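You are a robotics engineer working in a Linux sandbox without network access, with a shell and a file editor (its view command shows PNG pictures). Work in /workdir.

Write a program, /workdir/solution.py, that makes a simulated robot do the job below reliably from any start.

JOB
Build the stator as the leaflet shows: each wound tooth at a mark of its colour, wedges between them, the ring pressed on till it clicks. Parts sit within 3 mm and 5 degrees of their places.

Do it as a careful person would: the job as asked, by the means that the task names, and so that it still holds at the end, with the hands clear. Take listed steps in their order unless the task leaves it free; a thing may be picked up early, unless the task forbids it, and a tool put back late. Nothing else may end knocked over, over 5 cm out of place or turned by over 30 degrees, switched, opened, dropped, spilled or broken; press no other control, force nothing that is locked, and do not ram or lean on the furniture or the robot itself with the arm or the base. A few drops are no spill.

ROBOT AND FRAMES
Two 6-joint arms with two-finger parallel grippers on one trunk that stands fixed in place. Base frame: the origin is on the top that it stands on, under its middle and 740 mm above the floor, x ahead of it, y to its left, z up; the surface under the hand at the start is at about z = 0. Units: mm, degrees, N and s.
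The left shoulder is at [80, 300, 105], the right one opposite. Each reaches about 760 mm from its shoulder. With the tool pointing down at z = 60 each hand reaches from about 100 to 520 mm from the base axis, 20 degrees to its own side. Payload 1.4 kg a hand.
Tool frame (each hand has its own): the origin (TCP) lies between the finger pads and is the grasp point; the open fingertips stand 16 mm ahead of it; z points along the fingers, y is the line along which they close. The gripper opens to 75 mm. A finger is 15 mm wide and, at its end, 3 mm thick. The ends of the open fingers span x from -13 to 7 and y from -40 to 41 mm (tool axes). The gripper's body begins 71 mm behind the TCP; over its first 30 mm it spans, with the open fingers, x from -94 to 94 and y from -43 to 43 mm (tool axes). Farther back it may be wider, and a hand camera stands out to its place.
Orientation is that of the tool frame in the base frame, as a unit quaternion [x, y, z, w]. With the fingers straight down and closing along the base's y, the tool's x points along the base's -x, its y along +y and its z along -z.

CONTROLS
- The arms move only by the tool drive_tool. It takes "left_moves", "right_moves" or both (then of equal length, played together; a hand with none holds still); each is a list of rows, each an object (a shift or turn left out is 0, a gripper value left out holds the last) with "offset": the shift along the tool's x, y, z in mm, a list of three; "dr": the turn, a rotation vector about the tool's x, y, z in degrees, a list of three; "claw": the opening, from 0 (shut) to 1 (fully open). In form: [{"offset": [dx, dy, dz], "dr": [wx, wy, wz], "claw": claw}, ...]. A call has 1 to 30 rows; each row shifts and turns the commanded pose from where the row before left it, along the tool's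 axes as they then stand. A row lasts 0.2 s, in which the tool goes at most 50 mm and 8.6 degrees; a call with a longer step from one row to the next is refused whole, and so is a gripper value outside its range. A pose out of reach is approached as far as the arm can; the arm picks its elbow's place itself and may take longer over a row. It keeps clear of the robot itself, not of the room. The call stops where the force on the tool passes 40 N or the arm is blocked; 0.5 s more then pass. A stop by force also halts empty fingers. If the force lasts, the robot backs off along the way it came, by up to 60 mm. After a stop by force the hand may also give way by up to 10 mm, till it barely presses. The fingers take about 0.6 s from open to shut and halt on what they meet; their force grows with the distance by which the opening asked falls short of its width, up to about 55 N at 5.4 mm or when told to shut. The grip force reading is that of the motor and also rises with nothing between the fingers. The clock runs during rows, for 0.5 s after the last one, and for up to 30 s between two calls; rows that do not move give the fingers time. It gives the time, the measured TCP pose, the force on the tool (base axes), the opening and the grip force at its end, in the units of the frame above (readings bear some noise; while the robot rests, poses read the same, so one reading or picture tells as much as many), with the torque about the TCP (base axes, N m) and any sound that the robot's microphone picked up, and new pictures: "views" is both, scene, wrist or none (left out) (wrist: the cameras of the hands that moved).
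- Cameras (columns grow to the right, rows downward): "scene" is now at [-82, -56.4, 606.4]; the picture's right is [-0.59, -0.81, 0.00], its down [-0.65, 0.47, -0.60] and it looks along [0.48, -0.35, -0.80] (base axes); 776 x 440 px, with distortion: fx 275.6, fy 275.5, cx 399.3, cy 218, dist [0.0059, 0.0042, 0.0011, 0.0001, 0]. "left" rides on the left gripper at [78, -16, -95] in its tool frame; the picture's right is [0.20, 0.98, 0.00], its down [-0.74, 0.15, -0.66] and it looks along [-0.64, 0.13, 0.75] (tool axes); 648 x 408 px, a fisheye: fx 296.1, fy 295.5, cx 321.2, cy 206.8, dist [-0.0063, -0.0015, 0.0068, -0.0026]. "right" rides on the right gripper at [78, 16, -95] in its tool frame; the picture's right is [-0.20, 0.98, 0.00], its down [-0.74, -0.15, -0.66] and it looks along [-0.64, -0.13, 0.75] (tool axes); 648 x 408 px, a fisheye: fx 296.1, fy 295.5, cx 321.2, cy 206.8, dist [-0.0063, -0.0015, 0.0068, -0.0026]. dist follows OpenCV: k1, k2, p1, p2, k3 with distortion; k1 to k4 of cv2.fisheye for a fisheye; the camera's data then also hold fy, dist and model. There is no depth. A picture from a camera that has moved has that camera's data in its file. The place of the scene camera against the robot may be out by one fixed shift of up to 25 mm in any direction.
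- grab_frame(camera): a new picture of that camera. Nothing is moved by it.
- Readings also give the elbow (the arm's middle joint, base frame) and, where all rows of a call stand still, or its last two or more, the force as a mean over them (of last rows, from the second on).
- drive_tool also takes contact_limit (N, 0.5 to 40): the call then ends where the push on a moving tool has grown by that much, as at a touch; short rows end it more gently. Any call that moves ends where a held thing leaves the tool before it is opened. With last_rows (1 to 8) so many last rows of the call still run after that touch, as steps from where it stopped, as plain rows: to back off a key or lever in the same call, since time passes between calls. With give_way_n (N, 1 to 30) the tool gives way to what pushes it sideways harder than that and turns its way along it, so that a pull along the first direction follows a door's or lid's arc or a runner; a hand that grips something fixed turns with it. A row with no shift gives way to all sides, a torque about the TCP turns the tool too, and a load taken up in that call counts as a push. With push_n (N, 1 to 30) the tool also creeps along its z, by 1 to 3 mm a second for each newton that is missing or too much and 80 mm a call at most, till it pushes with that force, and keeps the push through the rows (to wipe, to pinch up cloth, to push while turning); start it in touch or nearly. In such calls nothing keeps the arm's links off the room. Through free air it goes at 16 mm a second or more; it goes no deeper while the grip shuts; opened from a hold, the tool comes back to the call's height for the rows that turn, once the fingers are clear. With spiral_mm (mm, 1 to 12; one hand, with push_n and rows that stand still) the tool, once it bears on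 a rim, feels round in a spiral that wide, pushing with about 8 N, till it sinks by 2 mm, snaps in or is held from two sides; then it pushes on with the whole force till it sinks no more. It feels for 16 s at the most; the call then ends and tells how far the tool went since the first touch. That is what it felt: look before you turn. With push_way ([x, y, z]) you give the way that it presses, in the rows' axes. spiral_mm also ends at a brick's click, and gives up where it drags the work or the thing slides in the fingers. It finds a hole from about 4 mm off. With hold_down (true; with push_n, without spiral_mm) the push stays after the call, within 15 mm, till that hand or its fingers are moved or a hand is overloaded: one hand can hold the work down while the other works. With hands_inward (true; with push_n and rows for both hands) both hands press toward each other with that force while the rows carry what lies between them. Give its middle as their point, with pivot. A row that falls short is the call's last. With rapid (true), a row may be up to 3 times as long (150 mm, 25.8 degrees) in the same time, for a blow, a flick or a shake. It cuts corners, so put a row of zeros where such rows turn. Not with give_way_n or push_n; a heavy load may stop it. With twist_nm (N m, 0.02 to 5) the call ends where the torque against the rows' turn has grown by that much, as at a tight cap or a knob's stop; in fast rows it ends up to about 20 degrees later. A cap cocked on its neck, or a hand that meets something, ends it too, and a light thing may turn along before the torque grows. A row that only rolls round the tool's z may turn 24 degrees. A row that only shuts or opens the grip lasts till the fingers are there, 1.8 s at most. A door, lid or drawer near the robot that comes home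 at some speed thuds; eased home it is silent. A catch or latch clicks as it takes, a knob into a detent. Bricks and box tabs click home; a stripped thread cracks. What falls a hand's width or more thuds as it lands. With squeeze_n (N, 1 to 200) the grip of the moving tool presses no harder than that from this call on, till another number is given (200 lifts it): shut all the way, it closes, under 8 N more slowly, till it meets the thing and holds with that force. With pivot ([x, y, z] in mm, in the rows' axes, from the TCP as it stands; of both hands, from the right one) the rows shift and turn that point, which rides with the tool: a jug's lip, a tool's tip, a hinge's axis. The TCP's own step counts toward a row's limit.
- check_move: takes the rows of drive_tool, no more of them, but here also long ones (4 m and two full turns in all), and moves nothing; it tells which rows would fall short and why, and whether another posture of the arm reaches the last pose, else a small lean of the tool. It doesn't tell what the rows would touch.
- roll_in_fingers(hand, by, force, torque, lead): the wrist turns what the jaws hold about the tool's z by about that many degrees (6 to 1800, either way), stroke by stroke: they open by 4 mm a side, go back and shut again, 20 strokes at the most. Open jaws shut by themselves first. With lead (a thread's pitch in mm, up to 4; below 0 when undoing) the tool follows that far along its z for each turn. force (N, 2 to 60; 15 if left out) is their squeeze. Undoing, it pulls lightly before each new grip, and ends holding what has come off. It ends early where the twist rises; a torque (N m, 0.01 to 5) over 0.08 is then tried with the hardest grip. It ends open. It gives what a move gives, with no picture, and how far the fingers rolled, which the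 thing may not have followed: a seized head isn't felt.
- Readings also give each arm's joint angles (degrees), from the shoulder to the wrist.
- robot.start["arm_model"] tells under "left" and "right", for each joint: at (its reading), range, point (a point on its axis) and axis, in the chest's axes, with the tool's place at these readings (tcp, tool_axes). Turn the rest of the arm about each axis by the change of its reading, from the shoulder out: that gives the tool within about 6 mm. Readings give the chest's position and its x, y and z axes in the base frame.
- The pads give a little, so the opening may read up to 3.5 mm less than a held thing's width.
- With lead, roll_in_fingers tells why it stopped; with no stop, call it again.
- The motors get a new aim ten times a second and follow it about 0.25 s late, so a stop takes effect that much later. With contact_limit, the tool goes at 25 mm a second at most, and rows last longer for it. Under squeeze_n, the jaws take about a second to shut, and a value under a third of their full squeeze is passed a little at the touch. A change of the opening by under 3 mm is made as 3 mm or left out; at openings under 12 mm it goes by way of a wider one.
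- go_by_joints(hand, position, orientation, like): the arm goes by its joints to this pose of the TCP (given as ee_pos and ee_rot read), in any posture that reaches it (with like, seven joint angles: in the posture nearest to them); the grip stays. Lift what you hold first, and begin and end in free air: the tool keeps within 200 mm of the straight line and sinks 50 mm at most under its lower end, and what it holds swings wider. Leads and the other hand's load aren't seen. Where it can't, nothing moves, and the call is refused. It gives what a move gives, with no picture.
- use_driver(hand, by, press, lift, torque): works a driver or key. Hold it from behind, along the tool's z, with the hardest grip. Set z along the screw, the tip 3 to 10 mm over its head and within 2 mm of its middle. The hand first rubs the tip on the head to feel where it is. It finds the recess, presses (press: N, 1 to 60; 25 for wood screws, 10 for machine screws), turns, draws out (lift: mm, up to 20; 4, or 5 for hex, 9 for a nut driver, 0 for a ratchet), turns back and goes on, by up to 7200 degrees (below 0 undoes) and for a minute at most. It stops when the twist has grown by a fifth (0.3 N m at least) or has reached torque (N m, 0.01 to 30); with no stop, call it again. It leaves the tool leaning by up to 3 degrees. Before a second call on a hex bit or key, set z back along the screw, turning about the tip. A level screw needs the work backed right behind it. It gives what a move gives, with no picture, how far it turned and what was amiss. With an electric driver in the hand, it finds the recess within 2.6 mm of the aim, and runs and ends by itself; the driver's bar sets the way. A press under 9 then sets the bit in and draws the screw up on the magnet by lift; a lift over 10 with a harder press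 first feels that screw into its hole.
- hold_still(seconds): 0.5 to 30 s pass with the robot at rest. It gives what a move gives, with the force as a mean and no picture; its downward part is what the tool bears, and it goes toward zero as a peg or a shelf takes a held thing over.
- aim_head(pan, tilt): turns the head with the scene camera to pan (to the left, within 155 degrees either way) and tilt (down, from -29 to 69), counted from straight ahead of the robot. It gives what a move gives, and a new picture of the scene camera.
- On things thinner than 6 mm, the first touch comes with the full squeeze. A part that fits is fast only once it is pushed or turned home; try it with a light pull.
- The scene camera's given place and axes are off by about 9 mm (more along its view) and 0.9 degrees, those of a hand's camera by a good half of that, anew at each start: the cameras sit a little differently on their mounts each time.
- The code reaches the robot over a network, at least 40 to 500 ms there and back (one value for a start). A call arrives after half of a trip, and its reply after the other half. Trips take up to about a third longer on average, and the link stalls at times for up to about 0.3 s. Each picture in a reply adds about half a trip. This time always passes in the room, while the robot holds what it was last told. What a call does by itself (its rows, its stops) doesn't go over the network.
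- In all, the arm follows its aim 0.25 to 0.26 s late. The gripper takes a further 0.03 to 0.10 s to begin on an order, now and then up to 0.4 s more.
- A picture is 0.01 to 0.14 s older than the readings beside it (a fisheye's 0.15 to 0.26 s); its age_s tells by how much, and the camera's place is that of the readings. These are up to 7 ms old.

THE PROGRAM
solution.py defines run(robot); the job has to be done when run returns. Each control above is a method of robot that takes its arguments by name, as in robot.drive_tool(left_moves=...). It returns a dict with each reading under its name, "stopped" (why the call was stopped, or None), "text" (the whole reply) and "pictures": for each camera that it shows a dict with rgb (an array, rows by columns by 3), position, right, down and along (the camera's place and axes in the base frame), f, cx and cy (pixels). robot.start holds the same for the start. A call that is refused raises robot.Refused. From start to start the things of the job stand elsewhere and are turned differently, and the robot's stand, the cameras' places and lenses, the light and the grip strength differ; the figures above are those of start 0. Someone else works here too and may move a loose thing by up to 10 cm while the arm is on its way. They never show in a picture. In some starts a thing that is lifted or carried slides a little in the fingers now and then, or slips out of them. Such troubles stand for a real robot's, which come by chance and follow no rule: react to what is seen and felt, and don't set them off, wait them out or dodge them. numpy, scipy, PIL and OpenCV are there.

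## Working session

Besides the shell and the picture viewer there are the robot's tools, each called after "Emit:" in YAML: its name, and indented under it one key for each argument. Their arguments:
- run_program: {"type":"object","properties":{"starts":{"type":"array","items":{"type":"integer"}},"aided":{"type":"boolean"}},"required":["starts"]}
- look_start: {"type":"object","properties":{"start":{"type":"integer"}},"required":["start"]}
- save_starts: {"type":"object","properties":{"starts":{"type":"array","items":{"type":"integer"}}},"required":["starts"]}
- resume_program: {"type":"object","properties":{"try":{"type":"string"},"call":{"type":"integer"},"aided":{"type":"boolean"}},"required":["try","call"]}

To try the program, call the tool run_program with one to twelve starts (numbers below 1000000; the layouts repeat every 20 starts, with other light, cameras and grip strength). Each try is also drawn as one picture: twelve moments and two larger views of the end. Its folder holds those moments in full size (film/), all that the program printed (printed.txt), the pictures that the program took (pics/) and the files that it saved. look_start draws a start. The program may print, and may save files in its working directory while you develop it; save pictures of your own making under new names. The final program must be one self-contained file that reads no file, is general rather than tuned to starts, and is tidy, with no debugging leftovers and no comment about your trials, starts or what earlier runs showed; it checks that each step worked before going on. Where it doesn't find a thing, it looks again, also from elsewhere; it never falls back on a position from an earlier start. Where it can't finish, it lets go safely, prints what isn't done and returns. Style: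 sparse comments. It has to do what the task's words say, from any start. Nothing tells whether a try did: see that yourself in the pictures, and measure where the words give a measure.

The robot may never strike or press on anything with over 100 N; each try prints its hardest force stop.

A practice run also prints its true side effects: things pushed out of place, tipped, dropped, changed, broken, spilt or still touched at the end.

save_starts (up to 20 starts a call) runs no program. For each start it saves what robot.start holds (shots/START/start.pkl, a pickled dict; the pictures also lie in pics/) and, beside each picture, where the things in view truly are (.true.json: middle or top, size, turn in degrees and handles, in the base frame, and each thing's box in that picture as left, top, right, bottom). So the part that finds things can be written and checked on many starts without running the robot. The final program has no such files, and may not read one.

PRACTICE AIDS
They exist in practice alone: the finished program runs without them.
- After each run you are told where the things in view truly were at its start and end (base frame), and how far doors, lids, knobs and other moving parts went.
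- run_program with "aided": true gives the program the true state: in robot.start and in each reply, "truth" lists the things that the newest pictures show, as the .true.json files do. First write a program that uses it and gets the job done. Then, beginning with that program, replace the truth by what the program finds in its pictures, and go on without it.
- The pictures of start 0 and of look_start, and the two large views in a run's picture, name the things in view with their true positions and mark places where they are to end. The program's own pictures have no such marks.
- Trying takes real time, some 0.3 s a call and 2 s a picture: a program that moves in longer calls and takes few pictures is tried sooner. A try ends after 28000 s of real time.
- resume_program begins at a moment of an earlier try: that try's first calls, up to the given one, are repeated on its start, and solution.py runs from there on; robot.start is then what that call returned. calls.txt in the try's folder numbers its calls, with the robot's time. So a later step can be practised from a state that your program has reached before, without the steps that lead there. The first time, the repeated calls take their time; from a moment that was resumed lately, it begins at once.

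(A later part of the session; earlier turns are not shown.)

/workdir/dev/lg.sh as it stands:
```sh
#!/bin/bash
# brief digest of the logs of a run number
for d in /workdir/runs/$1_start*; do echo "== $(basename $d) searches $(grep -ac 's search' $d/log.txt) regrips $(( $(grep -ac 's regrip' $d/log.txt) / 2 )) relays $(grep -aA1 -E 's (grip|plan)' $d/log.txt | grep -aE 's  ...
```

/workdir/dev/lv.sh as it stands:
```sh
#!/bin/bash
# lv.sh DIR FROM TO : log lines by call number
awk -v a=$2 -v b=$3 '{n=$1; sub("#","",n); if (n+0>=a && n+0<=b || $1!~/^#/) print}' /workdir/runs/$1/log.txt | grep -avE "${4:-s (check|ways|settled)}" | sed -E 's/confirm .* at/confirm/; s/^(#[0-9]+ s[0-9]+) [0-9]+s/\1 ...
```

Emit:
run_program:
  starts: [140,141,142,143,145,147,149,150,151,154,158,159]
  aided: true

```text
start 140: the program ran to its end; ended at 2174 s after 1806 calls; force stops 1, the hardest at 40 N; side effects: none; picture: runs/049_start140/film.png
truly, at the start (base frame, mm): red wound tooth middle [407.0, -120.0, 34.0], turned 8.0 degrees; yellow wound tooth middle [345.0, 137.0, 34.0], turned 0.0 degrees; blue wound tooth middle [396.0, -17.0, 34.0], turned 3.0 degrees; red wound tooth middle [147.0, -78.0, 34.0], turned -19.0 degrees; yellow wound tooth middle [262.0, 113.0, 34.0], turned 30.0 degrees; blue wound tooth middle [353.0, 74.0, 34.0], turned 29.0 degrees; red wound tooth middle [174.0, -144.0, 34.0], turned -12.0 degrees; yellow wound tooth middle [217.0, 1.0, 34.0], turned 4.0 degrees; blue wound tooth middle [219.0, -54.0, 34.0], turned -2.0 degrees; cream spacer wedge middle [153.0, -437.0, 45.0], turned -123.0 degrees; cream spacer wedge middle [125.0, -481.0, 45.0], turned -123.0 degrees; cream spacer wedge middle [215.0, -415.0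, 45.0], turned -123.0 degrees; cream spacer wedge middle [187.0, -458.0, 45.0], turned -123.0 degrees; cream spacer wedge middle [159.0, -502.0, 45.0], turned -123.0 degrees; cream spacer wedge middle [249.0, -436.0, 45.0], turned -123.0 degrees; cream spacer wedge middle [221.0, -480.0, 45.0], turned -123.0 degrees
truly, at the end (base frame, mm): red wound tooth middle [384.0, -210.0, 42.0], turned 60.0 degrees; yellow wound tooth middle [345.0, -202.0, 42.0], turned 101.0 degrees; blue wound tooth middle [410.0, -239.0, 42.0], turned 19.0 degrees; red wound tooth middle [296.0, -261.0, 42.0], turned 177.0 degrees; yellow wound tooth middle [410.0, -279.0, 42.0], turned -24.0 degrees; blue wound tooth middle [310.0, -222.0, 42.0], turned 142.0 degrees; red wound tooth middle [383.0, -311.0, 42.0], turned -56.0 degrees; yellow wound tooth middle [310.0, -298.0, 42.0], turned -140.0 degrees; blue wound tooth middle [344.0, -318.0, 42.0], turned -98.0 degrees; cream spacer wedge middle [415.0, -259.0, 47.0], turned -3.0 degrees; cream spacer wedge middle [353.0, 74.0, 4.0], turned 35.0 degrees; cream spacer wedge middle [182.0, 100.0, 4.0], turned 44.0 degrees; cream spacer wedge middle [300.0, -281.0, 47.0], turned -160.0 degrees; cream spacer wedge middle [397.0, -295.0, 50.0], turned -39.0 degrees; cream spacer wedge middle [364.0, -318.0, 47.0], turned -78.0 degrees; cream spacer wedge middle [326.0, -208.0, 47.0], turned 121.0 degrees
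Not done: 4 x wedge to set, 1 x ring to set, the ring to press home; a finger has landed on the wedge.

start 141: the program ran to its end; ended at 955 s after 713 calls; force stops 0; side effects: none; picture: runs/049_start141/film.png
truly, at the start (base frame, mm): red wound tooth middle [414.0, 222.0, 34.0], turned 6.0 degrees; yellow wound tooth middle [170.0, 260.0, 34.0], turned -17.0 degrees; blue wound tooth middle [426.0, 302.0, 34.0], turned -77.0 degrees; red wound tooth middle [250.0, 330.0, 34.0], turned -7.0 degrees; yellow wound tooth middle [214.0, 399.0, 34.0], turned 91.0 degrees; blue wound tooth middle [304.0, 424.0, 34.0], turned 15.0 degrees; red wound tooth middle [225.0, 148.0, 34.0], turned -35.0 degrees; yellow wound tooth middle [331.0, 306.0, 34.0], turned 4.0 degrees; blue wound tooth middle [309.0, 246.0, 34.0], turned -16.0 degrees; cream spacer wedge middle [210.0, -119.0, 45.0], turned -84.0 degrees; cream spacer wedge middle [215.0, -171.0, 45.0], turned -84.0 degrees; cream spacer wedge middle [220.0, -223.0, 45.0], turned -84.0 degrees; cream spacer wedge middle [250.0, -115.0, 45.0], turned -84.0 degrees; cream spacer wedge middle [255.0, -167.0, 45.0], turned -84.0 degrees; cream spacer wedge middle [260.0, -219.0, 45.0], turned -84.0 degrees; cream spacer wedge middle [289.0, -111.0, 45.0], turned -84.0 degrees
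truly, at the end (base frame, mm): red wound tooth middle [385.0, -11.0, 42.0], turned -61.0 degrees; yellow wound tooth middle [410.0, 20.0, 42.0], turned -19.0 degrees; blue wound tooth middle [310.0, 78.0, 42.0], turned 141.0 degrees; red wound tooth middle [384.0, 90.0, 42.0], turned 60.0 degrees; yellow wound tooth middle [345.0, 98.0, 42.0], turned 100.0 degrees; blue wound tooth middle [410.0, 61.0, 42.0], turned 19.0 degrees; red wound tooth middle [297.0, 41.0, 42.0], turned -177.0 degrees; yellow wound tooth middle [310.0, 2.0, 42.0], turned -140.0 degrees; blue wound tooth middle [345.0, -18.0, 42.0], turned -100.0 degrees; cream spacer wedge middle [301.0, 61.0, 47.0], turned 161.0 degrees; cream spacer wedge middle [399.0, 78.0, 47.0], turned 39.0 degrees; cream spacer wedge middle [301.0, 20.0, 47.0], turned -159.0 degrees; cream spacer wedge middle [327.0, 90.0, 47.0], turned 120.0 degrees; cream spacer wedge middle [365.0, 97.0, 47.0], turned 80.0 degrees; cream spacer wedge middle [326.0, -11.0, 47.0], turned -119.0 degrees; cream spacer wedge middle [412.0, 40.0, 47.0], turned -1.0 degrees

start 142: the program ran to its end; ended at 673 s after 520 calls; force stops 0; side effects: none; picture: runs/049_start142/film.png
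truly, at the start (base frame, mm): red wound tooth middle [419.0, 370.0, 34.0], turned -128.0 degrees; yellow wound tooth middle [140.0, 524.0, 34.0], turned 11.0 degrees; blue wound tooth middle [458.0, 461.0, 34.0], turned 26.0 degrees; red wound tooth middle [122.0, 427.0, 34.0], turned -16.0 degrees; yellow wound tooth middle [267.0, 571.0, 34.0], turned 6.0 degrees; blue wound tooth middle [364.0, 638.0, 34.0], turned 7.0 degrees; red wound tooth middle [196.0, 341.0, 34.0], turned 36.0 degrees; yellow wound tooth middle [237.0, 428.0, 34.0], turned -11.0 degrees; blue wound tooth middle [290.0, 344.0, 34.0], turned -34.0 degrees; cream spacer wedge middle [142.0, 100.0, 45.0], turned -87.0 degrees; cream spacer wedge middle [144.0, 48.0, 45.0], turned -87.0 degrees; cream spacer wedge middle [147.0, -4.0, 45.0], turned -87.0 degrees; cream spacer wedge middle [182.0, 102.0, 45.0], turned -87.0 degrees; cream spacer wedge middle [184.0, 50.0, 45.0], turned -87.0 degrees; cream spacer wedge middle [187.0, -2.0, 45.0], turned -87.0 degrees; cream spacer wedge middle [222.0, 104.0, 45.0], turned -87.0 degrees
truly, at the end (base frame, mm): red wound tooth middle [297.0, 240.0, 42.0], turned -179.0 degrees; yellow wound tooth middle [345.0, 298.0, 42.0], turned 100.0 degrees; blue wound tooth middle [310.0, 278.0, 42.0], turned 140.0 degrees; red wound tooth middle [384.0, 291.0, 42.0], turned 61.0 degrees; yellow wound tooth middle [310.0, 202.0, 42.0], turned -141.0 degrees; blue wound tooth middle [410.0, 260.0, 42.0], turned 20.0 degrees; red wound tooth middle [384.0, 189.0, 42.0], turned -59.0 degrees; yellow wound tooth middle [410.0, 220.0, 42.0], turned -20.0 degrees; blue wound tooth middle [345.0, 182.0, 42.0], turned -100.0 degrees; cream spacer wedge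 middle [365.0, 295.0, 47.0], turned 80.0 degrees; cream spacer wedge middle [327.0, 289.0, 48.0], turned 120.0 degrees; cream spacer wedge middle [400.0, 202.0, 47.0], turned -39.0 degrees; cream spacer wedge middle [301.0, 260.0, 47.0], turned 160.0 degrees; cream spacer wedge middle [326.0, 191.0, 47.0], turned -121.0 degrees; cream spacer wedge middle [399.0, 277.0, 47.0], turned 40.0 degrees; cream spacer wedge middle [301.0, 220.0, 47.0], turned -161.0 degrees

start 143: the program ran to its end; ended at 1405 s after 5773 calls; force stops 0; side effects: none; picture: runs/049_start143/film.png
truly, at the start (base frame, mm): red wound tooth middle [433.0, -125.0, 34.0], turned -168.0 degrees; yellow wound tooth middle [121.0, -13.0, 34.0], turned 17.0 degrees; blue wound tooth middle [416.0, 13.0, 34.0], turned -14.0 degrees; red wound tooth middle [240.0, 9.0, 34.0], turned -6.0 degrees; yellow wound tooth middle [353.0, 112.0, 34.0], turned -21.0 degrees; blue wound tooth middle [280.0, 125.0, 34.0], turned 18.0 degrees; red wound tooth middle [125.0, -195.0, 34.0], turned 156.0 degrees; yellow wound tooth middle [254.0, -91.0, 34.0], turned -97.0 degrees; blue wound tooth middle [240.0, -163.0, 34.0], turned 35.0 degrees; cream spacer wedge middle [133.0, -447.0, 45.0], turned -62.0 degrees; cream spacer wedge middle [158.0, -493.0, 45.0], turned -62.0 degrees; cream spacer wedge middle [182.0, -539.0, 45.0], turned -62.0 degrees; cream spacer wedge middle [169.0, -428.0, 45.0], turned -62.0 degrees; cream spacer wedge middle [193.0, -474.0, 45.0], turned -62.0 degrees; cream spacer wedge middle [218.0, -520.0, 45.0], turned -62.0 degrees; cream spacer wedge middle [204.0, -410.0, 45.0], turned -62.0 degrees
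truly, at the end (base frame, mm): red wound tooth middle [296.0, -259.0, 42.0], turned -178.0 degrees; yellow wound tooth middle [121.0, -13.0, 34.0], turned 17.0 degrees; blue wound tooth middle [416.0, 13.0, 34.0], turned -14.0 degrees; red wound tooth middle [384.0, -310.0, 42.0], turned -60.0 degrees; yellow wound tooth middle [353.0, 112.0, 34.0], turned -21.0 degrees; blue wound tooth middle [280.0, 125.0, 34.0], turned 18.0 degrees; red wound tooth middle [116.0, -246.0, 34.0], turned 70.0 degrees; yellow wound tooth middle [254.0, -91.0, 34.0], turned -97.0 degrees; blue wound tooth middle [221.0, -206.0, 19.0], turned -59.0 degrees; cream spacer wedge middle [133.0, -447.0, 45.0], turned -62.0 degrees; cream spacer wedge middle [158.0, -493.0, 45.0], turned -62.0 degrees; cream spacer wedge middle [182.0, -539.0, 45.0], turned -62.0 degrees; cream spacer wedge middle [169.0, -428.0, 45.0], turned -62.0 degrees; cream spacer wedge middle [193.0, -474.0, 45.0], turned -62.0 degrees; cream spacer wedge middle [218.0, -520.0, 45.0], turned -62.0 degrees; cream spacer wedge middle [204.0, -410.0, 45.0], turned -62.0 degrees
Not done: 1 x red tooth to set, 3 x yellow tooth to set, 3 x blue tooth to set, 9 x wedge to set, 1 x ring to set, the ring to press home; no way to bring a red tooth to its place.

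start 145: the program ran to its end; ended at 664 s after 507 calls; force stops 0; side effects: none; picture: runs/049_start145/film.png
truly, at the start (base frame, mm): red wound tooth middle [410.0, -19.0, 34.0], turned 72.0 degrees; yellow wound tooth middle [91.0, 18.0, 34.0], turned 36.0 degrees; blue wound tooth middle [360.0, 28.0, 34.0], turned 14.0 degrees; red wound tooth middle [125.0, -112.0, 34.0], turned 68.0 degrees; yellow wound tooth middle [179.0, 55.0, 34.0], turned 34.0 degrees; blue wound tooth middle [177.0, 134.0, 34.0], turned 46.0 degrees; red wound tooth middle [231.0, -108.0, 34.0], turned 64.0 degrees; yellow wound tooth middle [250.0, 31.0, 34.0], turned -136.0 degrees; blue wound tooth middle [303.0, -177.0, 34.0], turned 56.0 degrees; cream spacer wedge middle [364.0, -463.0, 45.0], turned -11.0 degrees; cream spacer wedge middle [415.0, -473.0, 45.0], turned -11.0 degrees; cream spacer wedge middle [466.0, -483.0, 45.0], turned -11.0 degrees; cream spacer wedge middle [372.0, -424.0, 45.0], turned -11.0 degrees; cream spacer wedge middle [423.0, -434.0, 45.0], turned -11.0 degrees; cream spacer wedge middle [474.0, -444.0, 45.0], turned -11.0 degrees; cream spacer wedge middle [380.0, -384.0, 45.0], turned -11.0 degrees
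truly, at the end (base frame, mm): red wound tooth middle [420.0, -89.0, 42.0], turned 105.0 degrees; yellow wound tooth middle [430.0, -203.0, 42.0], turned -95.0 degrees; blue wound tooth middle [468.0, -194.0, 42.0], turned -55.0 degrees; red wound tooth middle [492.0, -160.0, 42.0], turned -14.0 degrees; yellow wound tooth middle [488.0, -120.0, 42.0], turned 25.0 degrees; blue wound tooth middle [377.0, -150.0, 42.0], turned -175.0 degrees; red wound tooth middle [393.0, -187.0, 42.0], turned -135.0 degrees; yellow wound tooth middle [387.0, -111.0, 42.0], turned 145.0 degrees; blue wound tooth middle [459.0, -91.0, 42.0], turned 64.0 degrees; cream spacer wedge middle [378.0, -130.0, 47.0], turned 165.0 degrees; cream spacer wedge middle [439.0, -87.0, 47.0], turned 85.0 degrees; cream spacer wedge middle [493.0, -140.0, 47.0], turned 5.0 degrees; cream spacer wedge middle [383.0, -169.0, 47.0], turned -155.0 degrees; cream spacer wedge middle [483.0, -180.0, 47.0], turned -35.0 degrees; cream spacer wedge middle [402.0, -99.0, 47.0], turned 125.0 degrees; cream spacer wedge middle [410.0, -198.0, 47.0], turned -115.0 degrees

start 147: the program ran to its end; ended at 659 s after 618 calls; force stops 0; side effects: none; picture: runs/049_start147/film.png
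truly, at the start (base frame, mm): red wound tooth middle [273.0, 352.0, 34.0], turned -117.0 degrees; yellow wound tooth middle [192.0, 467.0, 34.0], turned 0.0 degrees; blue wound tooth middle [422.0, 486.0, 34.0], turned -9.0 degrees; red wound tooth middle [214.0, 531.0, 34.0], turned -13.0 degrees; yellow wound tooth middle [351.0, 626.0, 34.0], turned -4.0 degrees; blue wound tooth middle [478.0, 612.0, 34.0], turned -9.0 degrees; red wound tooth middle [151.0, 405.0, 34.0], turned 22.0 degrees; yellow wound tooth middle [319.0, 502.0, 34.0], turned 6.0 degrees; blue wound tooth middle [325.0, 428.0, 34.0], turned 24.0 degrees; cream spacer wedge middle [97.0, 43.0, 45.0], turned -58.0 degrees; cream spacer wedge middle [125.0, -2.0, 45.0], turned -58.0 degrees; cream spacer wedge middle [152.0, -46.0, 45.0], turned -58.0 degrees; cream spacer wedge middle [131.0, 64.0, 45.0], turned -58.0 degrees; cream spacer wedge middle [159.0, 20.0, 45.0], turned -58.0 degrees; cream spacer wedge middle [186.0, -24.0, 45.0], turned -58.0 degrees; cream spacer wedge middle [165.0, 85.0, 45.0], turned -58.0 degrees
truly, at the end (base frame, mm): red wound tooth middle [384.0, 189.0, 42.0], turned -61.0 degrees; yellow wound tooth middle [310.0, 202.0, 42.0], turned -140.0 degrees; blue wound tooth middle [344.0, 182.0, 42.0], turned -100.0 degrees; red wound tooth middle [384.0, 291.0, 42.0], turned 60.0 degrees; yellow wound tooth middle [410.0, 220.0, 42.0], turned -21.0 degrees; blue wound tooth middle [310.0, 278.0, 42.0], turned 140.0 degrees; red wound tooth middle [297.0, 240.0, 42.0], turned -180.0 degrees; yellow wound tooth middle [345.0, 298.0, 42.0], turned 100.0 degrees; blue wound tooth middle [410.0, 260.0, 42.0], turned 20.0 degrees; cream spacer wedge middle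 [365.0, 296.0, 47.0], turned 80.0 degrees; cream spacer wedge middle [299.0, 220.0, 47.0], turned -160.0 degrees; cream spacer wedge middle [399.0, 204.0, 47.0], turned -42.0 degrees; cream spacer wedge middle [327.0, 289.0, 47.0], turned 120.0 degrees; cream spacer wedge middle [326.0, 191.0, 47.0], turned -119.0 degrees; cream spacer wedge middle [414.0, 241.0, 47.0], turned -1.0 degrees; cream spacer wedge middle [302.0, 260.0, 47.0], turned 160.0 degrees

start 149: the program ran to its end; ended at 803 s after 1000 calls; force stops 0; side effects: none; picture: runs/049_start149/film.png
truly, at the start (base frame, mm): red wound tooth middle [464.0, 248.0, 34.0], turned -18.0 degrees; yellow wound tooth middle [166.0, 438.0, 34.0], turned 47.0 degrees; blue wound tooth middle [410.0, 405.0, 34.0], turned 13.0 degrees; yellow wound tooth middle [329.0, 519.0, 34.0], turned 8.0 degrees; blue wound tooth middle [450.0, 487.0, 34.0], turned -9.0 degrees; red wound tooth middle [261.0, 314.0, 34.0], turned -23.0 degrees; yellow wound tooth middle [293.0, 417.0, 34.0], turned -68.0 degrees; blue wound tooth middle [447.0, 345.0, 34.0], turned 12.0 degrees; cream spacer wedge middle [189.0, -37.0, 45.0], turned -116.0 degrees; cream spacer wedge middle [167.0, -84.0, 45.0], turned -116.0 degrees; cream spacer wedge middle [144.0, -131.0, 45.0], turned -116.0 degrees; cream spacer wedge middle [225.0, -54.0, 45.0], turned -116.0 degrees; cream spacer wedge middle [203.0, -101.0, 45.0], turned -116.0 degrees; cream spacer wedge middle [181.0, -148.0, 45.0], turned -116.0 degrees; cream spacer wedge middle [261.0, -72.0, 45.0], turned -116.0 degrees; cream spacer wedge middle [239.0, -119.0, 45.0], turned -116.0 degrees
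truly, at the end (base frame, mm): red wound tooth middle [385.0, 191.0, 42.0], turned 61.0 degrees; yellow wound tooth middle [345.0, 197.0, 42.0], turned 100.0 degrees; blue wound tooth middle [310.0, 178.0, 42.0], turned 140.0 degrees; red wound tooth middle [384.0, 89.0, 42.0], turned -60.0 degrees; yellow wound tooth middle [310.0, 103.0, 42.0], turned -140.0 degrees; blue wound tooth middle [345.0, 82.0, 42.0], turned -100.0 degrees; red wound tooth middle [296.0, 141.0, 42.0], turned -179.0 degrees; yellow wound tooth middle [410.0, 120.0, 42.0], turned -22.0 degrees; blue wound tooth middle [410.0, 160.0, 42.0], turned 20.0 degrees; cream spacer wedge middle [299.0, 161.0, 47.0], turned 160.0 degrees; cream spacer wedge middle [365.0, 82.0, 47.0], turned -80.0 degrees; cream spacer wedge middle [399.0, 104.0, 47.0], turned -41.0 degrees; cream spacer wedge middle [302.0, 121.0, 47.0], turned -160.0 degrees; cream spacer wedge middle [401.0, 178.0, 47.0], turned 40.0 degrees; cream spacer wedge middle [412.0, 141.0, 47.0], turned 0.0 degrees; cream spacer wedge middle [327.0, 91.0, 47.0], turned -120.0 degrees

start 150: the program ran to its end; ended at 700 s after 493 calls; force stops 0; side effects: none; picture: runs/049_start150/film.png
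truly, at the start (base frame, mm): red wound tooth middle [436.0, 280.0, 34.0], turned -4.0 degrees; yellow wound tooth middle [153.0, 446.0, 34.0], turned 22.0 degrees; blue wound tooth middle [462.0, 358.0, 34.0], turned 35.0 degrees; red wound tooth middle [161.0, 310.0, 34.0], turned -105.0 degrees; yellow wound tooth middle [320.0, 512.0, 34.0], turned -49.0 degrees; blue wound tooth middle [464.0, 510.0, 34.0], turned -13.0 degrees; red wound tooth middle [293.0, 254.0, 34.0], turned -4.0 degrees; yellow wound tooth middle [277.0, 436.0, 34.0], turned -29.0 degrees; blue wound tooth middle [378.0, 379.0, 34.0], turned 115.0 degrees; cream spacer wedge middle [104.0, 14.0, 45.0], turned -86.0 degrees; cream spacer wedge middle [107.0, -38.0, 45.0], turned -86.0 degrees; cream spacer wedge middle [111.0, -90.0, 45.0], turned -86.0 degrees; cream spacer wedge middle [144.0, 17.0, 45.0], turned -86.0 degrees; cream spacer wedge middle [147.0, -35.0, 45.0], turned -86.0 degrees; cream spacer wedge middle [151.0, -87.0, 45.0], turned -86.0 degrees; cream spacer wedge middle [183.0, 20.0, 45.0], turned -86.0 degrees
truly, at the end (base frame, mm): red wound tooth middle [384.0, 89.0, 42.0], turned -60.0 degrees; yellow wound tooth middle [345.0, 198.0, 42.0], turned 101.0 degrees; blue wound tooth middle [410.0, 160.0, 42.0], turned 20.0 degrees; red wound tooth middle [384.0, 191.0, 42.0], turned 60.0 degrees; yellow wound tooth middle [310.0, 102.0, 42.0], turned -139.0 degrees; blue wound tooth middle [345.0, 82.0, 42.0], turned -101.0 degrees; red wound tooth middle [297.0, 140.0, 42.0], turned -180.0 degrees; yellow wound tooth middle [411.0, 120.0, 42.0], turned -20.0 degrees; blue wound tooth middle [310.0, 178.0, 42.0], turned 140.0 degrees; cream spacer wedge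 middle [365.0, 196.0, 47.0], turned 81.0 degrees; cream spacer wedge middle [399.0, 103.0, 47.0], turned -40.0 degrees; cream spacer wedge middle [398.0, 176.0, 47.0], turned 40.0 degrees; cream spacer wedge middle [326.0, 190.0, 47.0], turned 121.0 degrees; cream spacer wedge middle [299.0, 161.0, 47.0], turned 160.0 degrees; cream spacer wedge middle [365.0, 83.0, 47.0], turned -80.0 degrees; cream spacer wedge middle [301.0, 120.0, 47.0], turned -159.0 degrees

start 151: the program ran to its end; ended at 915 s after 802 calls; force stops 0; side effects: none; picture: runs/049_start151/film.png
truly, at the start (base frame, mm): red wound tooth middle [323.0, 163.0, 34.0], turned -33.0 degrees; yellow wound tooth middle [225.0, 395.0, 34.0], turned 19.0 degrees; blue wound tooth middle [419.0, 315.0, 34.0], turned 4.0 degrees; red wound tooth middle [164.0, 283.0, 34.0], turned 5.0 degrees; yellow wound tooth middle [281.0, 328.0, 34.0], turned -13.0 degrees; blue wound tooth middle [402.0, 433.0, 34.0], turned -11.0 degrees; red wound tooth middle [222.0, 205.0, 34.0], turned 26.0 degrees; yellow wound tooth middle [409.0, 250.0, 34.0], turned -140.0 degrees; blue wound tooth middle [403.0, 156.0, 34.0], turned 13.0 degrees; cream spacer wedge middle [146.0, -76.0, 45.0], turned -54.0 degrees; cream spacer wedge middle [176.0, -118.0, 45.0], turned -54.0 degrees; cream spacer wedge middle [207.0, -160.0, 45.0], turned -54.0 degrees; cream spacer wedge middle [178.0, -53.0, 45.0], turned -54.0 degrees; cream spacer wedge middle [208.0, -95.0, 45.0], turned -54.0 degrees; cream spacer wedge middle [239.0, -137.0, 45.0], turned -54.0 degrees; cream spacer wedge middle [210.0, -29.0, 45.0], turned -54.0 degrees
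truly, at the end (base frame, mm): red wound tooth middle [297.0, 40.0, 42.0], turned -180.0 degrees; yellow wound tooth middle [345.0, 98.0, 42.0], turned 100.0 degrees; blue wound tooth middle [410.0, 61.0, 42.0], turned 20.0 degrees; red wound tooth middle [384.0, 91.0, 42.0], turned 59.0 degrees; yellow wound tooth middle [311.0, 2.0, 42.0], turned -141.0 degrees; blue wound tooth middle [311.0, 77.0, 42.0], turned 141.0 degrees; red wound tooth middle [384.0, -10.0, 42.0], turned -61.0 degrees; yellow wound tooth middle [410.0, 19.0, 42.0], turned -20.0 degrees; blue wound tooth middle [345.0, -18.0, 42.0], turned -101.0 degrees; cream spacer wedge middle [327.0, 89.0, 47.0], turned 120.0 degrees; cream spacer wedge middle [399.0, 3.0, 47.0], turned -40.0 degrees; cream spacer wedge middle [365.0, -18.0, 47.0], turned -81.0 degrees; cream spacer wedge middle [398.0, 77.0, 47.0], turned 39.0 degrees; cream spacer wedge middle [300.0, 60.0, 47.0], turned 160.0 degrees; cream spacer wedge middle [326.0, -11.0, 47.0], turned -120.0 degrees; cream spacer wedge middle [364.0, 96.0, 47.0], turned 80.0 degrees

start 154: the program ran to its end; ended at 711 s after 537 calls; force stops 0; side effects: none; picture: runs/049_start154/film.png
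truly, at the start (base frame, mm): red wound tooth middle [397.0, 10.0, 34.0], turned 67.0 degrees; yellow wound tooth middle [53.0, -94.0, 34.0], turned 49.0 degrees; blue wound tooth middle [297.0, 82.0, 34.0], turned 38.0 degrees; red wound tooth middle [222.0, -188.0, 34.0], turned 93.0 degrees; yellow wound tooth middle [186.0, -30.0, 34.0], turned 26.0 degrees; blue wound tooth middle [192.0, 95.0, 34.0], turned 69.0 degrees; red wound tooth middle [312.0, -116.0, 34.0], turned -169.0 degrees; yellow wound tooth middle [243.0, 37.0, 34.0], turned 1.0 degrees; blue wound tooth middle [259.0, -57.0, 34.0], turned 64.0 degrees; cream spacer wedge middle [354.0, -360.0, 45.0], turned -18.0 degrees; cream spacer wedge middle [404.0, -375.0, 45.0], turned -18.0 degrees; cream spacer wedge middle [453.0, -391.0, 45.0], turned -18.0 degrees; cream spacer wedge middle [366.0, -322.0, 45.0], turned -18.0 degrees; cream spacer wedge middle [416.0, -337.0, 45.0], turned -18.0 degrees; cream spacer wedge middle [465.0, -353.0, 45.0], turned -18.0 degrees; cream spacer wedge middle [378.0, -284.0, 45.0], turned -18.0 degrees
truly, at the end (base frame, mm): red wound tooth middle [491.0, -160.0, 42.0], turned -16.0 degrees; yellow wound tooth middle [386.0, -112.0, 42.0], turned 143.0 degrees; blue wound tooth middle [460.0, -92.0, 42.0], turned 65.0 degrees; red wound tooth middle [419.0, -89.0, 42.0], turned 101.0 degrees; yellow wound tooth middle [430.0, -203.0, 42.0], turned -95.0 degrees; blue wound tooth middle [376.0, -150.0, 42.0], turned -176.0 degrees; red wound tooth middle [394.0, -186.0, 42.0], turned -135.0 degrees; yellow wound tooth middle [488.0, -121.0, 42.0], turned 26.0 degrees; blue wound tooth middle [468.0, -193.0, 42.0], turned -55.0 degrees; cream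 spacer wedge middle [378.0, -131.0, 47.0], turned 164.0 degrees; cream spacer wedge middle [411.0, -196.0, 47.0], turned -115.0 degrees; cream spacer wedge middle [440.0, -89.0, 47.0], turned 84.0 degrees; cream spacer wedge middle [400.0, -97.0, 47.0], turned 123.0 degrees; cream spacer wedge middle [450.0, -202.0, 47.0], turned -75.0 degrees; cream spacer wedge middle [475.0, -105.0, 47.0], turned 46.0 degrees; cream spacer wedge middle [382.0, -170.0, 47.0], turned -155.0 degrees

start 158: the program ran to its end; ended at 944 s after 622 calls; force stops 0; side effects: none; picture: runs/049_start158/film.png
truly, at the start (base frame, mm): red wound tooth middle [391.0, 89.0, 34.0], turned 73.0 degrees; yellow wound tooth middle [126.0, -103.0, 34.0], turned 73.0 degrees; blue wound tooth middle [344.0, 11.0, 34.0], turned 33.0 degrees; red wound tooth middle [162.0, -42.0, 34.0], turned 72.0 degrees; yellow wound tooth middle [130.0, 24.0, 34.0], turned 35.0 degrees; blue wound tooth middle [151.0, 105.0, 34.0], turned 141.0 degrees; red wound tooth middle [235.0, -123.0, 34.0], turned 42.0 degrees; yellow wound tooth middle [209.0, 12.0, 34.0], turned 65.0 degrees; blue wound tooth middle [280.0, -16.0, 34.0], turned 49.0 degrees; cream spacer wedge middle [347.0, -355.0, 45.0], turned -73.0 degrees; cream spacer wedge middle [363.0, -404.0, 45.0], turned -73.0 degrees; cream spacer wedge middle [378.0, -454.0, 45.0], turned -73.0 degrees; cream spacer wedge middle [386.0, -343.0, 45.0], turned -73.0 degrees; cream spacer wedge middle [401.0, -392.0, 45.0], turned -73.0 degrees; cream spacer wedge middle [417.0, -442.0, 45.0], turned -73.0 degrees; cream spacer wedge middle [424.0, -331.0, 45.0], turned -73.0 degrees
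truly, at the end (base frame, mm): red wound tooth middle [394.0, -187.0, 42.0], turned -136.0 degrees; yellow wound tooth middle [488.0, -120.0, 42.0], turned 25.0 degrees; blue wound tooth middle [376.0, -150.0, 42.0], turned -176.0 degrees; red wound tooth middle [491.0, -160.0, 42.0], turned -15.0 degrees; yellow wound tooth middle [430.0, -203.0, 42.0], turned -95.0 degrees; blue wound tooth middle [459.0, -92.0, 42.0], turned 64.0 degrees; red wound tooth middle [419.0, -88.0, 42.0], turned 105.0 degrees; yellow wound tooth middle [387.0, -111.0, 42.0], turned 145.0 degrees; blue wound tooth middle [468.0, -193.0, 42.0], turned -55.0 degrees; cream spacer wedge middle [382.0, -170.0, 47.0], turned -155.0 degrees; cream spacer wedge middle [449.0, -199.0, 47.0], turned -75.0 degrees; cream spacer wedge middle [491.0, -140.0, 47.0], turned 5.0 degrees; cream spacer wedge middle [411.0, -198.0, 47.0], turned -116.0 degrees; cream spacer wedge middle [475.0, -104.0, 47.0], turned 44.0 degrees; cream spacer wedge middle [481.0, -177.0, 47.0], turned -35.0 degrees; cream spacer wedge middle [379.0, -130.0, 47.0], turned 165.0 degrees

start 159: the program ran to its end; ended at 1081 s after 670 calls; force stops 0; side effects: none; picture: runs/049_start159/film.png
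truly, at the start (base frame, mm): red wound tooth middle [311.0, 64.0, 34.0], turned 14.0 degrees; yellow wound tooth middle [167.0, 198.0, 34.0], turned 6.0 degrees; blue wound tooth middle [465.0, 227.0, 34.0], turned 38.0 degrees; red wound tooth middle [246.0, 216.0, 34.0], turned 15.0 degrees; yellow wound tooth middle [393.0, 218.0, 34.0], turned 2.0 degrees; blue wound tooth middle [439.0, 302.0, 34.0], turned 146.0 degrees; red wound tooth middle [133.0, 37.0, 34.0], turned -9.0 degrees; yellow wound tooth middle [426.0, 132.0, 34.0], turned -46.0 degrees; blue wound tooth middle [391.0, 66.0, 34.0], turned -15.0 degrees; cream spacer wedge middle [163.0, -181.0, 45.0], turned -74.0 degrees; cream spacer wedge middle [177.0, -231.0, 45.0], turned -74.0 degrees; cream spacer wedge middle [192.0, -280.0, 45.0], turned -74.0 degrees; cream spacer wedge middle [201.0, -169.0, 45.0], turned -74.0 degrees; cream spacer wedge middle [216.0, -219.0, 45.0], turned -74.0 degrees; cream spacer wedge middle [230.0, -269.0, 45.0], turned -74.0 degrees; cream spacer wedge middle [239.0, -158.0, 45.0], turned -74.0 degrees
truly, at the end (base frame, mm): red wound tooth middle [385.0, -111.0, 42.0], turned -62.0 degrees; yellow wound tooth middle [345.0, -3.0, 42.0], turned 100.0 degrees; blue wound tooth middle [345.0, -118.0, 42.0], turned -101.0 degrees; red wound tooth middle [296.0, -60.0, 42.0], turned -180.0 degrees; yellow wound tooth middle [410.0, -80.0, 42.0], turned -20.0 degrees; blue wound tooth middle [410.0, -39.0, 42.0], turned 19.0 degrees; red wound tooth middle [385.0, -9.0, 42.0], turned 60.0 degrees; yellow wound tooth middle [311.0, -97.0, 42.0], turned -140.0 degrees; blue wound tooth middle [310.0, -22.0, 42.0], turned 141.0 degrees; cream spacer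 wedge middle [327.0, -11.0, 47.0], turned 121.0 degrees; cream spacer wedge middle [302.0, -40.0, 47.0], turned 161.0 degrees; cream spacer wedge middle [401.0, -98.0, 47.0], turned -41.0 degrees; cream spacer wedge middle [326.0, -110.0, 47.0], turned -120.0 degrees; cream spacer wedge middle [365.0, -116.0, 47.0], turned -81.0 degrees; cream spacer wedge middle [414.0, -60.0, 47.0], turned 0.0 degrees; cream spacer wedge middle [302.0, -79.0, 47.0], turned -160.0 degrees
```

```bash
cd /workdir; dev/lg.sh 049 175 8
```

```text
== 049_start140 searches 1 regrips 11 relays 2 
#120 s22 trouble a finger has landed on the yellow tooth @[265.8 109.3 85.8]
#196 s36 trouble a finger has landed on the blue tooth @[392.2 -16.0 77.1]
#413 s79 trouble the wedge does not go in @[319.7 -297.8 164.3]
#527 s100 trouble the wedge does not go in @[352.2 -310.3 167.5]
   #601 stopped in row 1 (right hand): the force on the tool passed its limit at 40 N (the readings are from after the stop); the commanded pose is now the measured one
#614 s111 trouble the wedge is not in its place @[404.8 -299.8 136.9]
   #653 stopped in row 4 (right hand): the held thing left the tool; the commanded pose is now the measured one
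#657 s121 trouble the wedge is not in its place @[403.2 -300.1 134.7]
== 049_start141 searches 2 regrips 1 relays 6 press 8
   #27 right hand out of reach, approached as far as the arm can: row 6 (row 6: joint 4 at its end (1 is at the shoulder); short by 4.0 mm and 8.0 degrees)
   #192 stopped in row 6 (left hand): the held thing left the tool; the commanded pose is now the measured one
#193 s24 trouble the yellow tooth has slipped out @[330.0 301.5 148.0]
#221 s30 trouble a finger has landed on the yellow tooth @[192.9 125.6 40.6]
   #287 heard: thud | stopped in row 16 (right hand): the held thing left the tool; the commanded pose is now the measured one
#288 s39 trouble the yellow tooth has slipped out @[361.3 -100.1 155.0]
   #295 right hand out of reach, approached as far as the arm can: row 1 (row 1: joint 4 at its end (1 is at the shoulder); short by 20.0 mm and 3.0 degrees)
#713 s115 end filled [3, 3, 3, 9, 1] clicked True t 954  tooth min [-1.2 -0.9 0.0 -1.0 0.0] max [0.4 0.8 0.0 3.0 0.0] wedge min [-0.5 -1.2 0.0 -1.0 0.0] max [1.4 0.8 0.0 1.0 0
== 049_start142 searches 0 regrips 3 relays 2 press 8
#520 s85 end filled [3, 3, 3, 9, 1] clicked True t 673  tooth min [-0.8 -0.4 0.0 -1.0 0.0] max [0.1 0.4 0.0 1.0 0.0] wedge min [-1.5 -0.6 0.0 -1.0 0.0] max [1.5 0.3 1.0 1.0 1.
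== 049_start143 searches 130 regrips 0 relays 1 
   #20 right hand out of reach, approached as far as the arm can: row 7 (row 7: joint 4 at its end (1 is at the shoulder); short by 4.0 mm and 8.0 degrees)
#1566 s16 trouble the red tooth was not gripped @[111.8 -200.8 45.2]
#4652 s21 trouble no way to bring a red tooth to its place @
#4769 s24 trouble no way to bring a red tooth to its place @
#4845 s25 trouble no way to bring a red tooth to its place @
#4865 s26 trouble the red tooth is out of reach @
#4971 s40 trouble no way to bring a red tooth to its place @
#5077 s54 trouble no way to bring a red tooth to its place @
== 049_start145 searches 0 regrips 2 relays 0 press 8
   #187 the right tool went since the first touch: [-0.7, -0.2, -11.9] | stopped in row 3 (right hand): it sank and bears again, or is held from two sides; the commanded pose 
#507 s85 end filled [3, 3, 3, 9, 1] clicked True t 664  tooth min [-0.9 -1.0 0.0 -1.0 0.0] max [0.5 0.9 0.0 1.0 0.0] wedge min [-0.9 -1.1 0.0 -0.0 0.0] max [2.1 0.9 0.0 -0.0 0
== 049_start147 searches 0 regrips 0 relays 2 press 8
#618 s88 end filled [3, 3, 3, 9, 1] clicked True t 659  tooth min [-0.9 -0.5 0.0 -0.9 0.0] max [0.2 0.4 0.0 0.1 0.0] wedge min [-1.0 -0.6 0.0 -1.9 0.0] max [2.0 1.1 0.0 1.1 0.
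== 049_start149 searches 0 regrips 2 relays 2 press 12
   #837 left hand out of reach, approached as far as the arm can: row 1 (row 1: joint 4 at its end (1 is at the shoulder); short by 22.0 mm and 3.0 degrees)
#1000 s96 end filled [3, 3, 3, 9, 1] clicked True t 803  tooth min [-1.0 -0.6 0.0 -1.7 0.0] max [0.3 0.5 0.0 1.3 0.0] wedge min [-1.1 -0.3 0.0 -0.7 0.0] max [2.4 1.2 0.0 0.3 0
== 049_start150 searches 1 regrips 0 relays 1 press 8
   #189 stopped in row 5 (left hand): the held thing left the tool; the commanded pose is now the measured one
#190 s29 trouble the blue tooth has slipped out @[457.4 363.5 132.5]
#493 s88 end filled [3, 3, 3, 9, 1] clicked True t 700  tooth min [-0.7 -0.5 0.0 -1.0 0.0] max [0.6 0.4 0.0 1.0 0.0] wedge min [-1.4 -0.6 0.0 -0.0 0.0] max [2.5 0.2 0.0 1.0 0.
== 049_start151 searches 1 regrips 5 relays 2 press 12
   #66 stopped in row 5 (left hand): the held thing left the tool; the commanded pose is now the measured one
#67 s7 trouble the red tooth has slipped out @[321.1 170.2 142.2]
   #222 the left tool went since the first touch: [-0.3, -0.4, 0.1]
   #346 stopped in row 6 (left hand): the held thing left the tool; the commanded pose is now the measured one
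#347 s41 trouble the blue tooth has slipped out @[401.9 163.0 134.0]
   #380 stopped in row 9 (left hand): the held thing left the tool; the commanded pose is now the measured one
#381 s50 trouble the blue tooth has slipped out @[174.6 117.3 95.0]
   #752 stopped in row 5 (right hand): the held thing left the tool; the commanded pose is now the measured one
== 049_start154 searches 0 regrips 4 relays 0 press 12
   #46 the right tool went since the first touch: [-0.9, -0.6, -18.6] | stopped in row 3 (right hand): it sank and bears again, or is held from two sides; the commanded pose i
#537 s89 end filled [3, 3, 3, 9, 1] clicked True t 711  tooth min [-1.1 -0.7 0.0 -4.1 0.0] max [0.1 0.7 0.0 0.9 0.0] wedge min [-1.3 -0.5 0.0 -2.1 0.0] max [1.9 1.0 0.0 0.9 0.
== 049_start158 searches 0 regrips 7 relays 0 press 8
   #57 the right tool went since the first touch: [0.1, -0.4, -0.1]
   #90 the right tool went since the first touch: [1.8, 3.4, -15.5] | stopped in row 3 (right hand): it sank and bears again, or is held from two sides; the commanded pose is 
#158 s26 trouble the yellow tooth is not where it was @[207.5 12.7 107.0]
#622 s103 end filled [3, 3, 3, 9, 1] clicked True t 944  tooth min [-0.6 -0.6 0.0 -1.2 0.0] max [0.2 0.9 0.0 -0.2 0.0] wedge min [-1.4 -0.3 0.0 -1.2 0.0] max [0.9 0.8 0.0 -0.2
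== 049_start159 searches 0 regrips 5 relays 3 press 8
   #154 the left tool went since the first touch: [-0.4, 1.8, -14.0] | stopped in row 3 (left hand): it sank and bears again, or is held from two sides; the commanded pose is 
#670 s105 end filled [3, 3, 3, 9, 1] clicked True t 1080  tooth min [-1.1 -0.5 0.0 -2.1 0.0] max [0.4 0.8 0.0 0.9 0.0] wedge min [-0.9 -0.6 0.0 -1.1 0.0] max [2.2 0.1 0.0 0.9 
```

```bash
cd /workdir; dev/lv.sh 049_start140 108 121 "s (check|ways|search)" 150; dev/lv.sh 049_start140 335 415 "s (check|ways|search|settled)" 150 | head -40; grep -a "survey" runs/049_start140/log.txt | head -2 | sed 's/.*state/state/'
```

```text
#108 s17 settled 3 [0.8 -0.3 1.1] [-0.6 0.1 -4.0]
#109 s17 settled 0 [0.1 -0.2 1.2] [0.7 -0.7 -1.4]
#110 s18 held 0.87 dhold [0.3 2.0 7.6 3.3 -0.7 0.4]
#110 s19 sight 0.87 dhold [0.3 2.0 7.6 3.3 -0.7 0.4] H 0.93 dH [-2.1 -1.7 0.3]
#111 s19 settled 1 [0.1 0.6 -1.1] [0.3 -0.2 -0.5]
#112 s19 down depth 15.8 of 20.5 nose [0.0 0.7] rot [0.0 -0.1 -0.1] F [2.6 0.3 5.8]
#115 s20 confirm [0.4 0.6 -0.4 -0.3 -0.1 -2.5] TRUE r nan z 42.0 dyaw 0 tilt 0
#115 s20 plan yellow tooth [256.3 110.1] right w38 cost 0.3 roll 54 tilt 0 -> seat -80
#117 s21 inspect 0.60 [260.0 118.1 39.8] yaw 28 tilt 1 up [-0.0 0.0] moved 11
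#117 s21 plan yellow tooth [260.0 118.1] right w38 cost 2.0 roll 55 tilt 11 -> seat -80
#118 s21 settled 0 [2.0 -0.3 -4.0] [-0.3 -0.6 -0.9]
#119 s21 settled 0 [3.8 -4.2 29.8] [2.9 2.9 9.2]
#120 s22 trouble a finger has landed on the yellow tooth @[265.8 109.3 85.8]
#338 s63 down depth 56.5 of 55.8 nose [-1.7 2.1] rot [0.2 -0.4 -1.4] F [-1.6 -0.1 1.0]
#338 s63 regrip 25.80 56.45
#345 s63 down depth 55.6 of 55.8 nose [-1.6 -0.3] rot [-0.5 0.5 -0.5] F [1.5 -0.1 -3.0]
#345 s63 regrip 25.70 55.56
#348 s63 plan wedge [245.5 -444.8] right w25 cost 0.0 roll 5 tilt 1 -> seat 180
#350 s64 rack 0.95 [181.5 -468.6 -123.9] both 0.89/464 0.51/300 votes 0.60
#351 s64 plan wedge [244.0 -447.8] right w25 cost 0.0 roll 6 tilt 1 -> seat 180
#355 s64 grip w 23.5 off [0.8 2.1 2.5]
#358 s65 held 0.39 dhold [3.4 -6.8 -1.5 -10.2 4.3 4.4]
#358 s66 sight 0.39 dhold [3.4 -6.8 -1.5 -10.2 4.3 4.4] H 0.91 dH [-3.1 -1.4 -0.6]
#361 s67 held 0.70 dhold [6.6 12.5 -1.7 6.9 -3.7 -4.2]
#361 s68 sight 0.70 dhold [6.6 12.5 -1.7 6.9 -3.7 -4.2] H 0.84 dH [-3.4 -4.6 1.2]
#364 s68 down depth 10.3 of 56.9 nose [-1.1 -1.7] rot [-0.3 0.0 -0.2] F [-2.8 0.1 -0.9]
#365 s68 down depth 11.1 of 56.9 nose [0.1 -0.1] rot [0.7 0.6 0.0] F [0.6 0.4 7.8]
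#367 s69 sight 0.80 dhold [0.0 -0.5 0.4 -0.1 -0.1 0.4] H 0.85 dH [-3.1 -2.1 -0.3]
#370 s70 sight 0.77 dhold [-0.2 -0.2 0.7 0.5 -0.1 -0.4] H 0.88 dH [-3.7 -3.5 0.4]
#373 s70 down depth 9.3 of 56.0 nose [1.0 -1.7] rot [-0.3 -0.6 -0.0] F [-2.7 -0.4 -2.0]
#374 s70 down depth 9.5 of 56.0 nose [1.8 -0.3] rot [1.2 0.6 0.0] F [0.6 -0.2 9.9]
#376 s71 sight 0.79 dhold [-0.1 -0.2 0.1 -0.0 0.1 -0.1] H 0.85 dH [-1.4 -0.8 0.4]
#379 s72 sight 0.79 dhold [0.1 0.1 -0.1 0.0 -0.1 0.1] H 0.88 dH [-3.3 -2.8 0.1]
#382 s72 down depth 8.7 of 55.9 nose [3.8 -0.0] rot [0.1 -1.0 -0.1] F [-2.9 -0.7 -1.6]
#383 s72 down depth 9.2 of 55.9 nose [2.3 1.3] rot [1.5 0.4 -0.1] F [0.4 -1.3 10.6]
#385 s73 sight 0.71 dhold [-0.1 -0.2 0.4 0.1 0.0 -0.0] H 0.84 dH [-1.9 -0.8 -0.3]
#389 s74 sight 0.79 dhold [0.0 0.1 -0.2 0.1 0.0 0.0] H 0.87 dH [-2.8 -3.1 0.5]
#392 s74 down depth 9.3 of 55.8 nose [2.1 -2.1] rot [-0.2 -0.5 0.3] F [-3.5 -0.7 -0.4]
#393 s74 down depth 9.7 of 55.8 nose [1.3 -1.7] rot [0.3 0.1 -0.1] F [0.4 -0.7 13.6]
#395 s75 sight 0.78 dhold [-0.6 -1.2 2.0 0.1 -0.0 -0.6] H 0.81 dH [-2.0 -1.1 -0.2]
#398 s76 sight 0.82 dhold [0.2 0.8 -1.2 0.2 0.1 0.3] H 0.87 dH [-4.2 -3.8 0.1]
#401 s76 down depth 8.3 of 55.1 nose [3.5 0.3] rot [0.0 -0.6 0.2] F [-2.4 0.6 0.4]
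#402 s76 down depth 8.8 of 55.1 nose [1.7 0.5] rot [1.4 0.2 0.1] F [1.3 -1.3 12.6]
#404 s77 sight 0.77 dhold [0.2 0.2 -0.5 -0.3 0.0 0.1] H 0.82 dH [-2.2 -0.5 0.3]
#407 s78 sight 0.76 dhold [0.2 0.3 -0.4 -0.2 0.0 0.4] H 0.87 dH [-4.2 -3.7 0.1]
#410 s78 down depth 8.7 of 55.9 nose [4.0 0.2] rot [0.1 -0.9 -0.0] F [-2.5 -1.2 0.5]
#411 s78 down depth 9.4 of 55.9 nose [0.9 0.1] rot [1.3 0.0 -0.1] F [0.8 -1.0 10.6]
#413 s79 trouble the wedge does not go in @[319.7 -297.8 164.3]
#414 s79 stand [186.0 -100.0] 0.00 2.91
state [-2.4 0.2 0.0 -1.7 3.6 -3.7 0.4 -0.4 -1.4 2.2 -0.4 -2.6 351.4 -261.1 58.1]
state [-2.7 0.2 0.0 -1.7 3.7 -3.6 0.2 -0.4 -1.2 2.4 -0.4 -2.4 348.9 -262.4 58.0]
```

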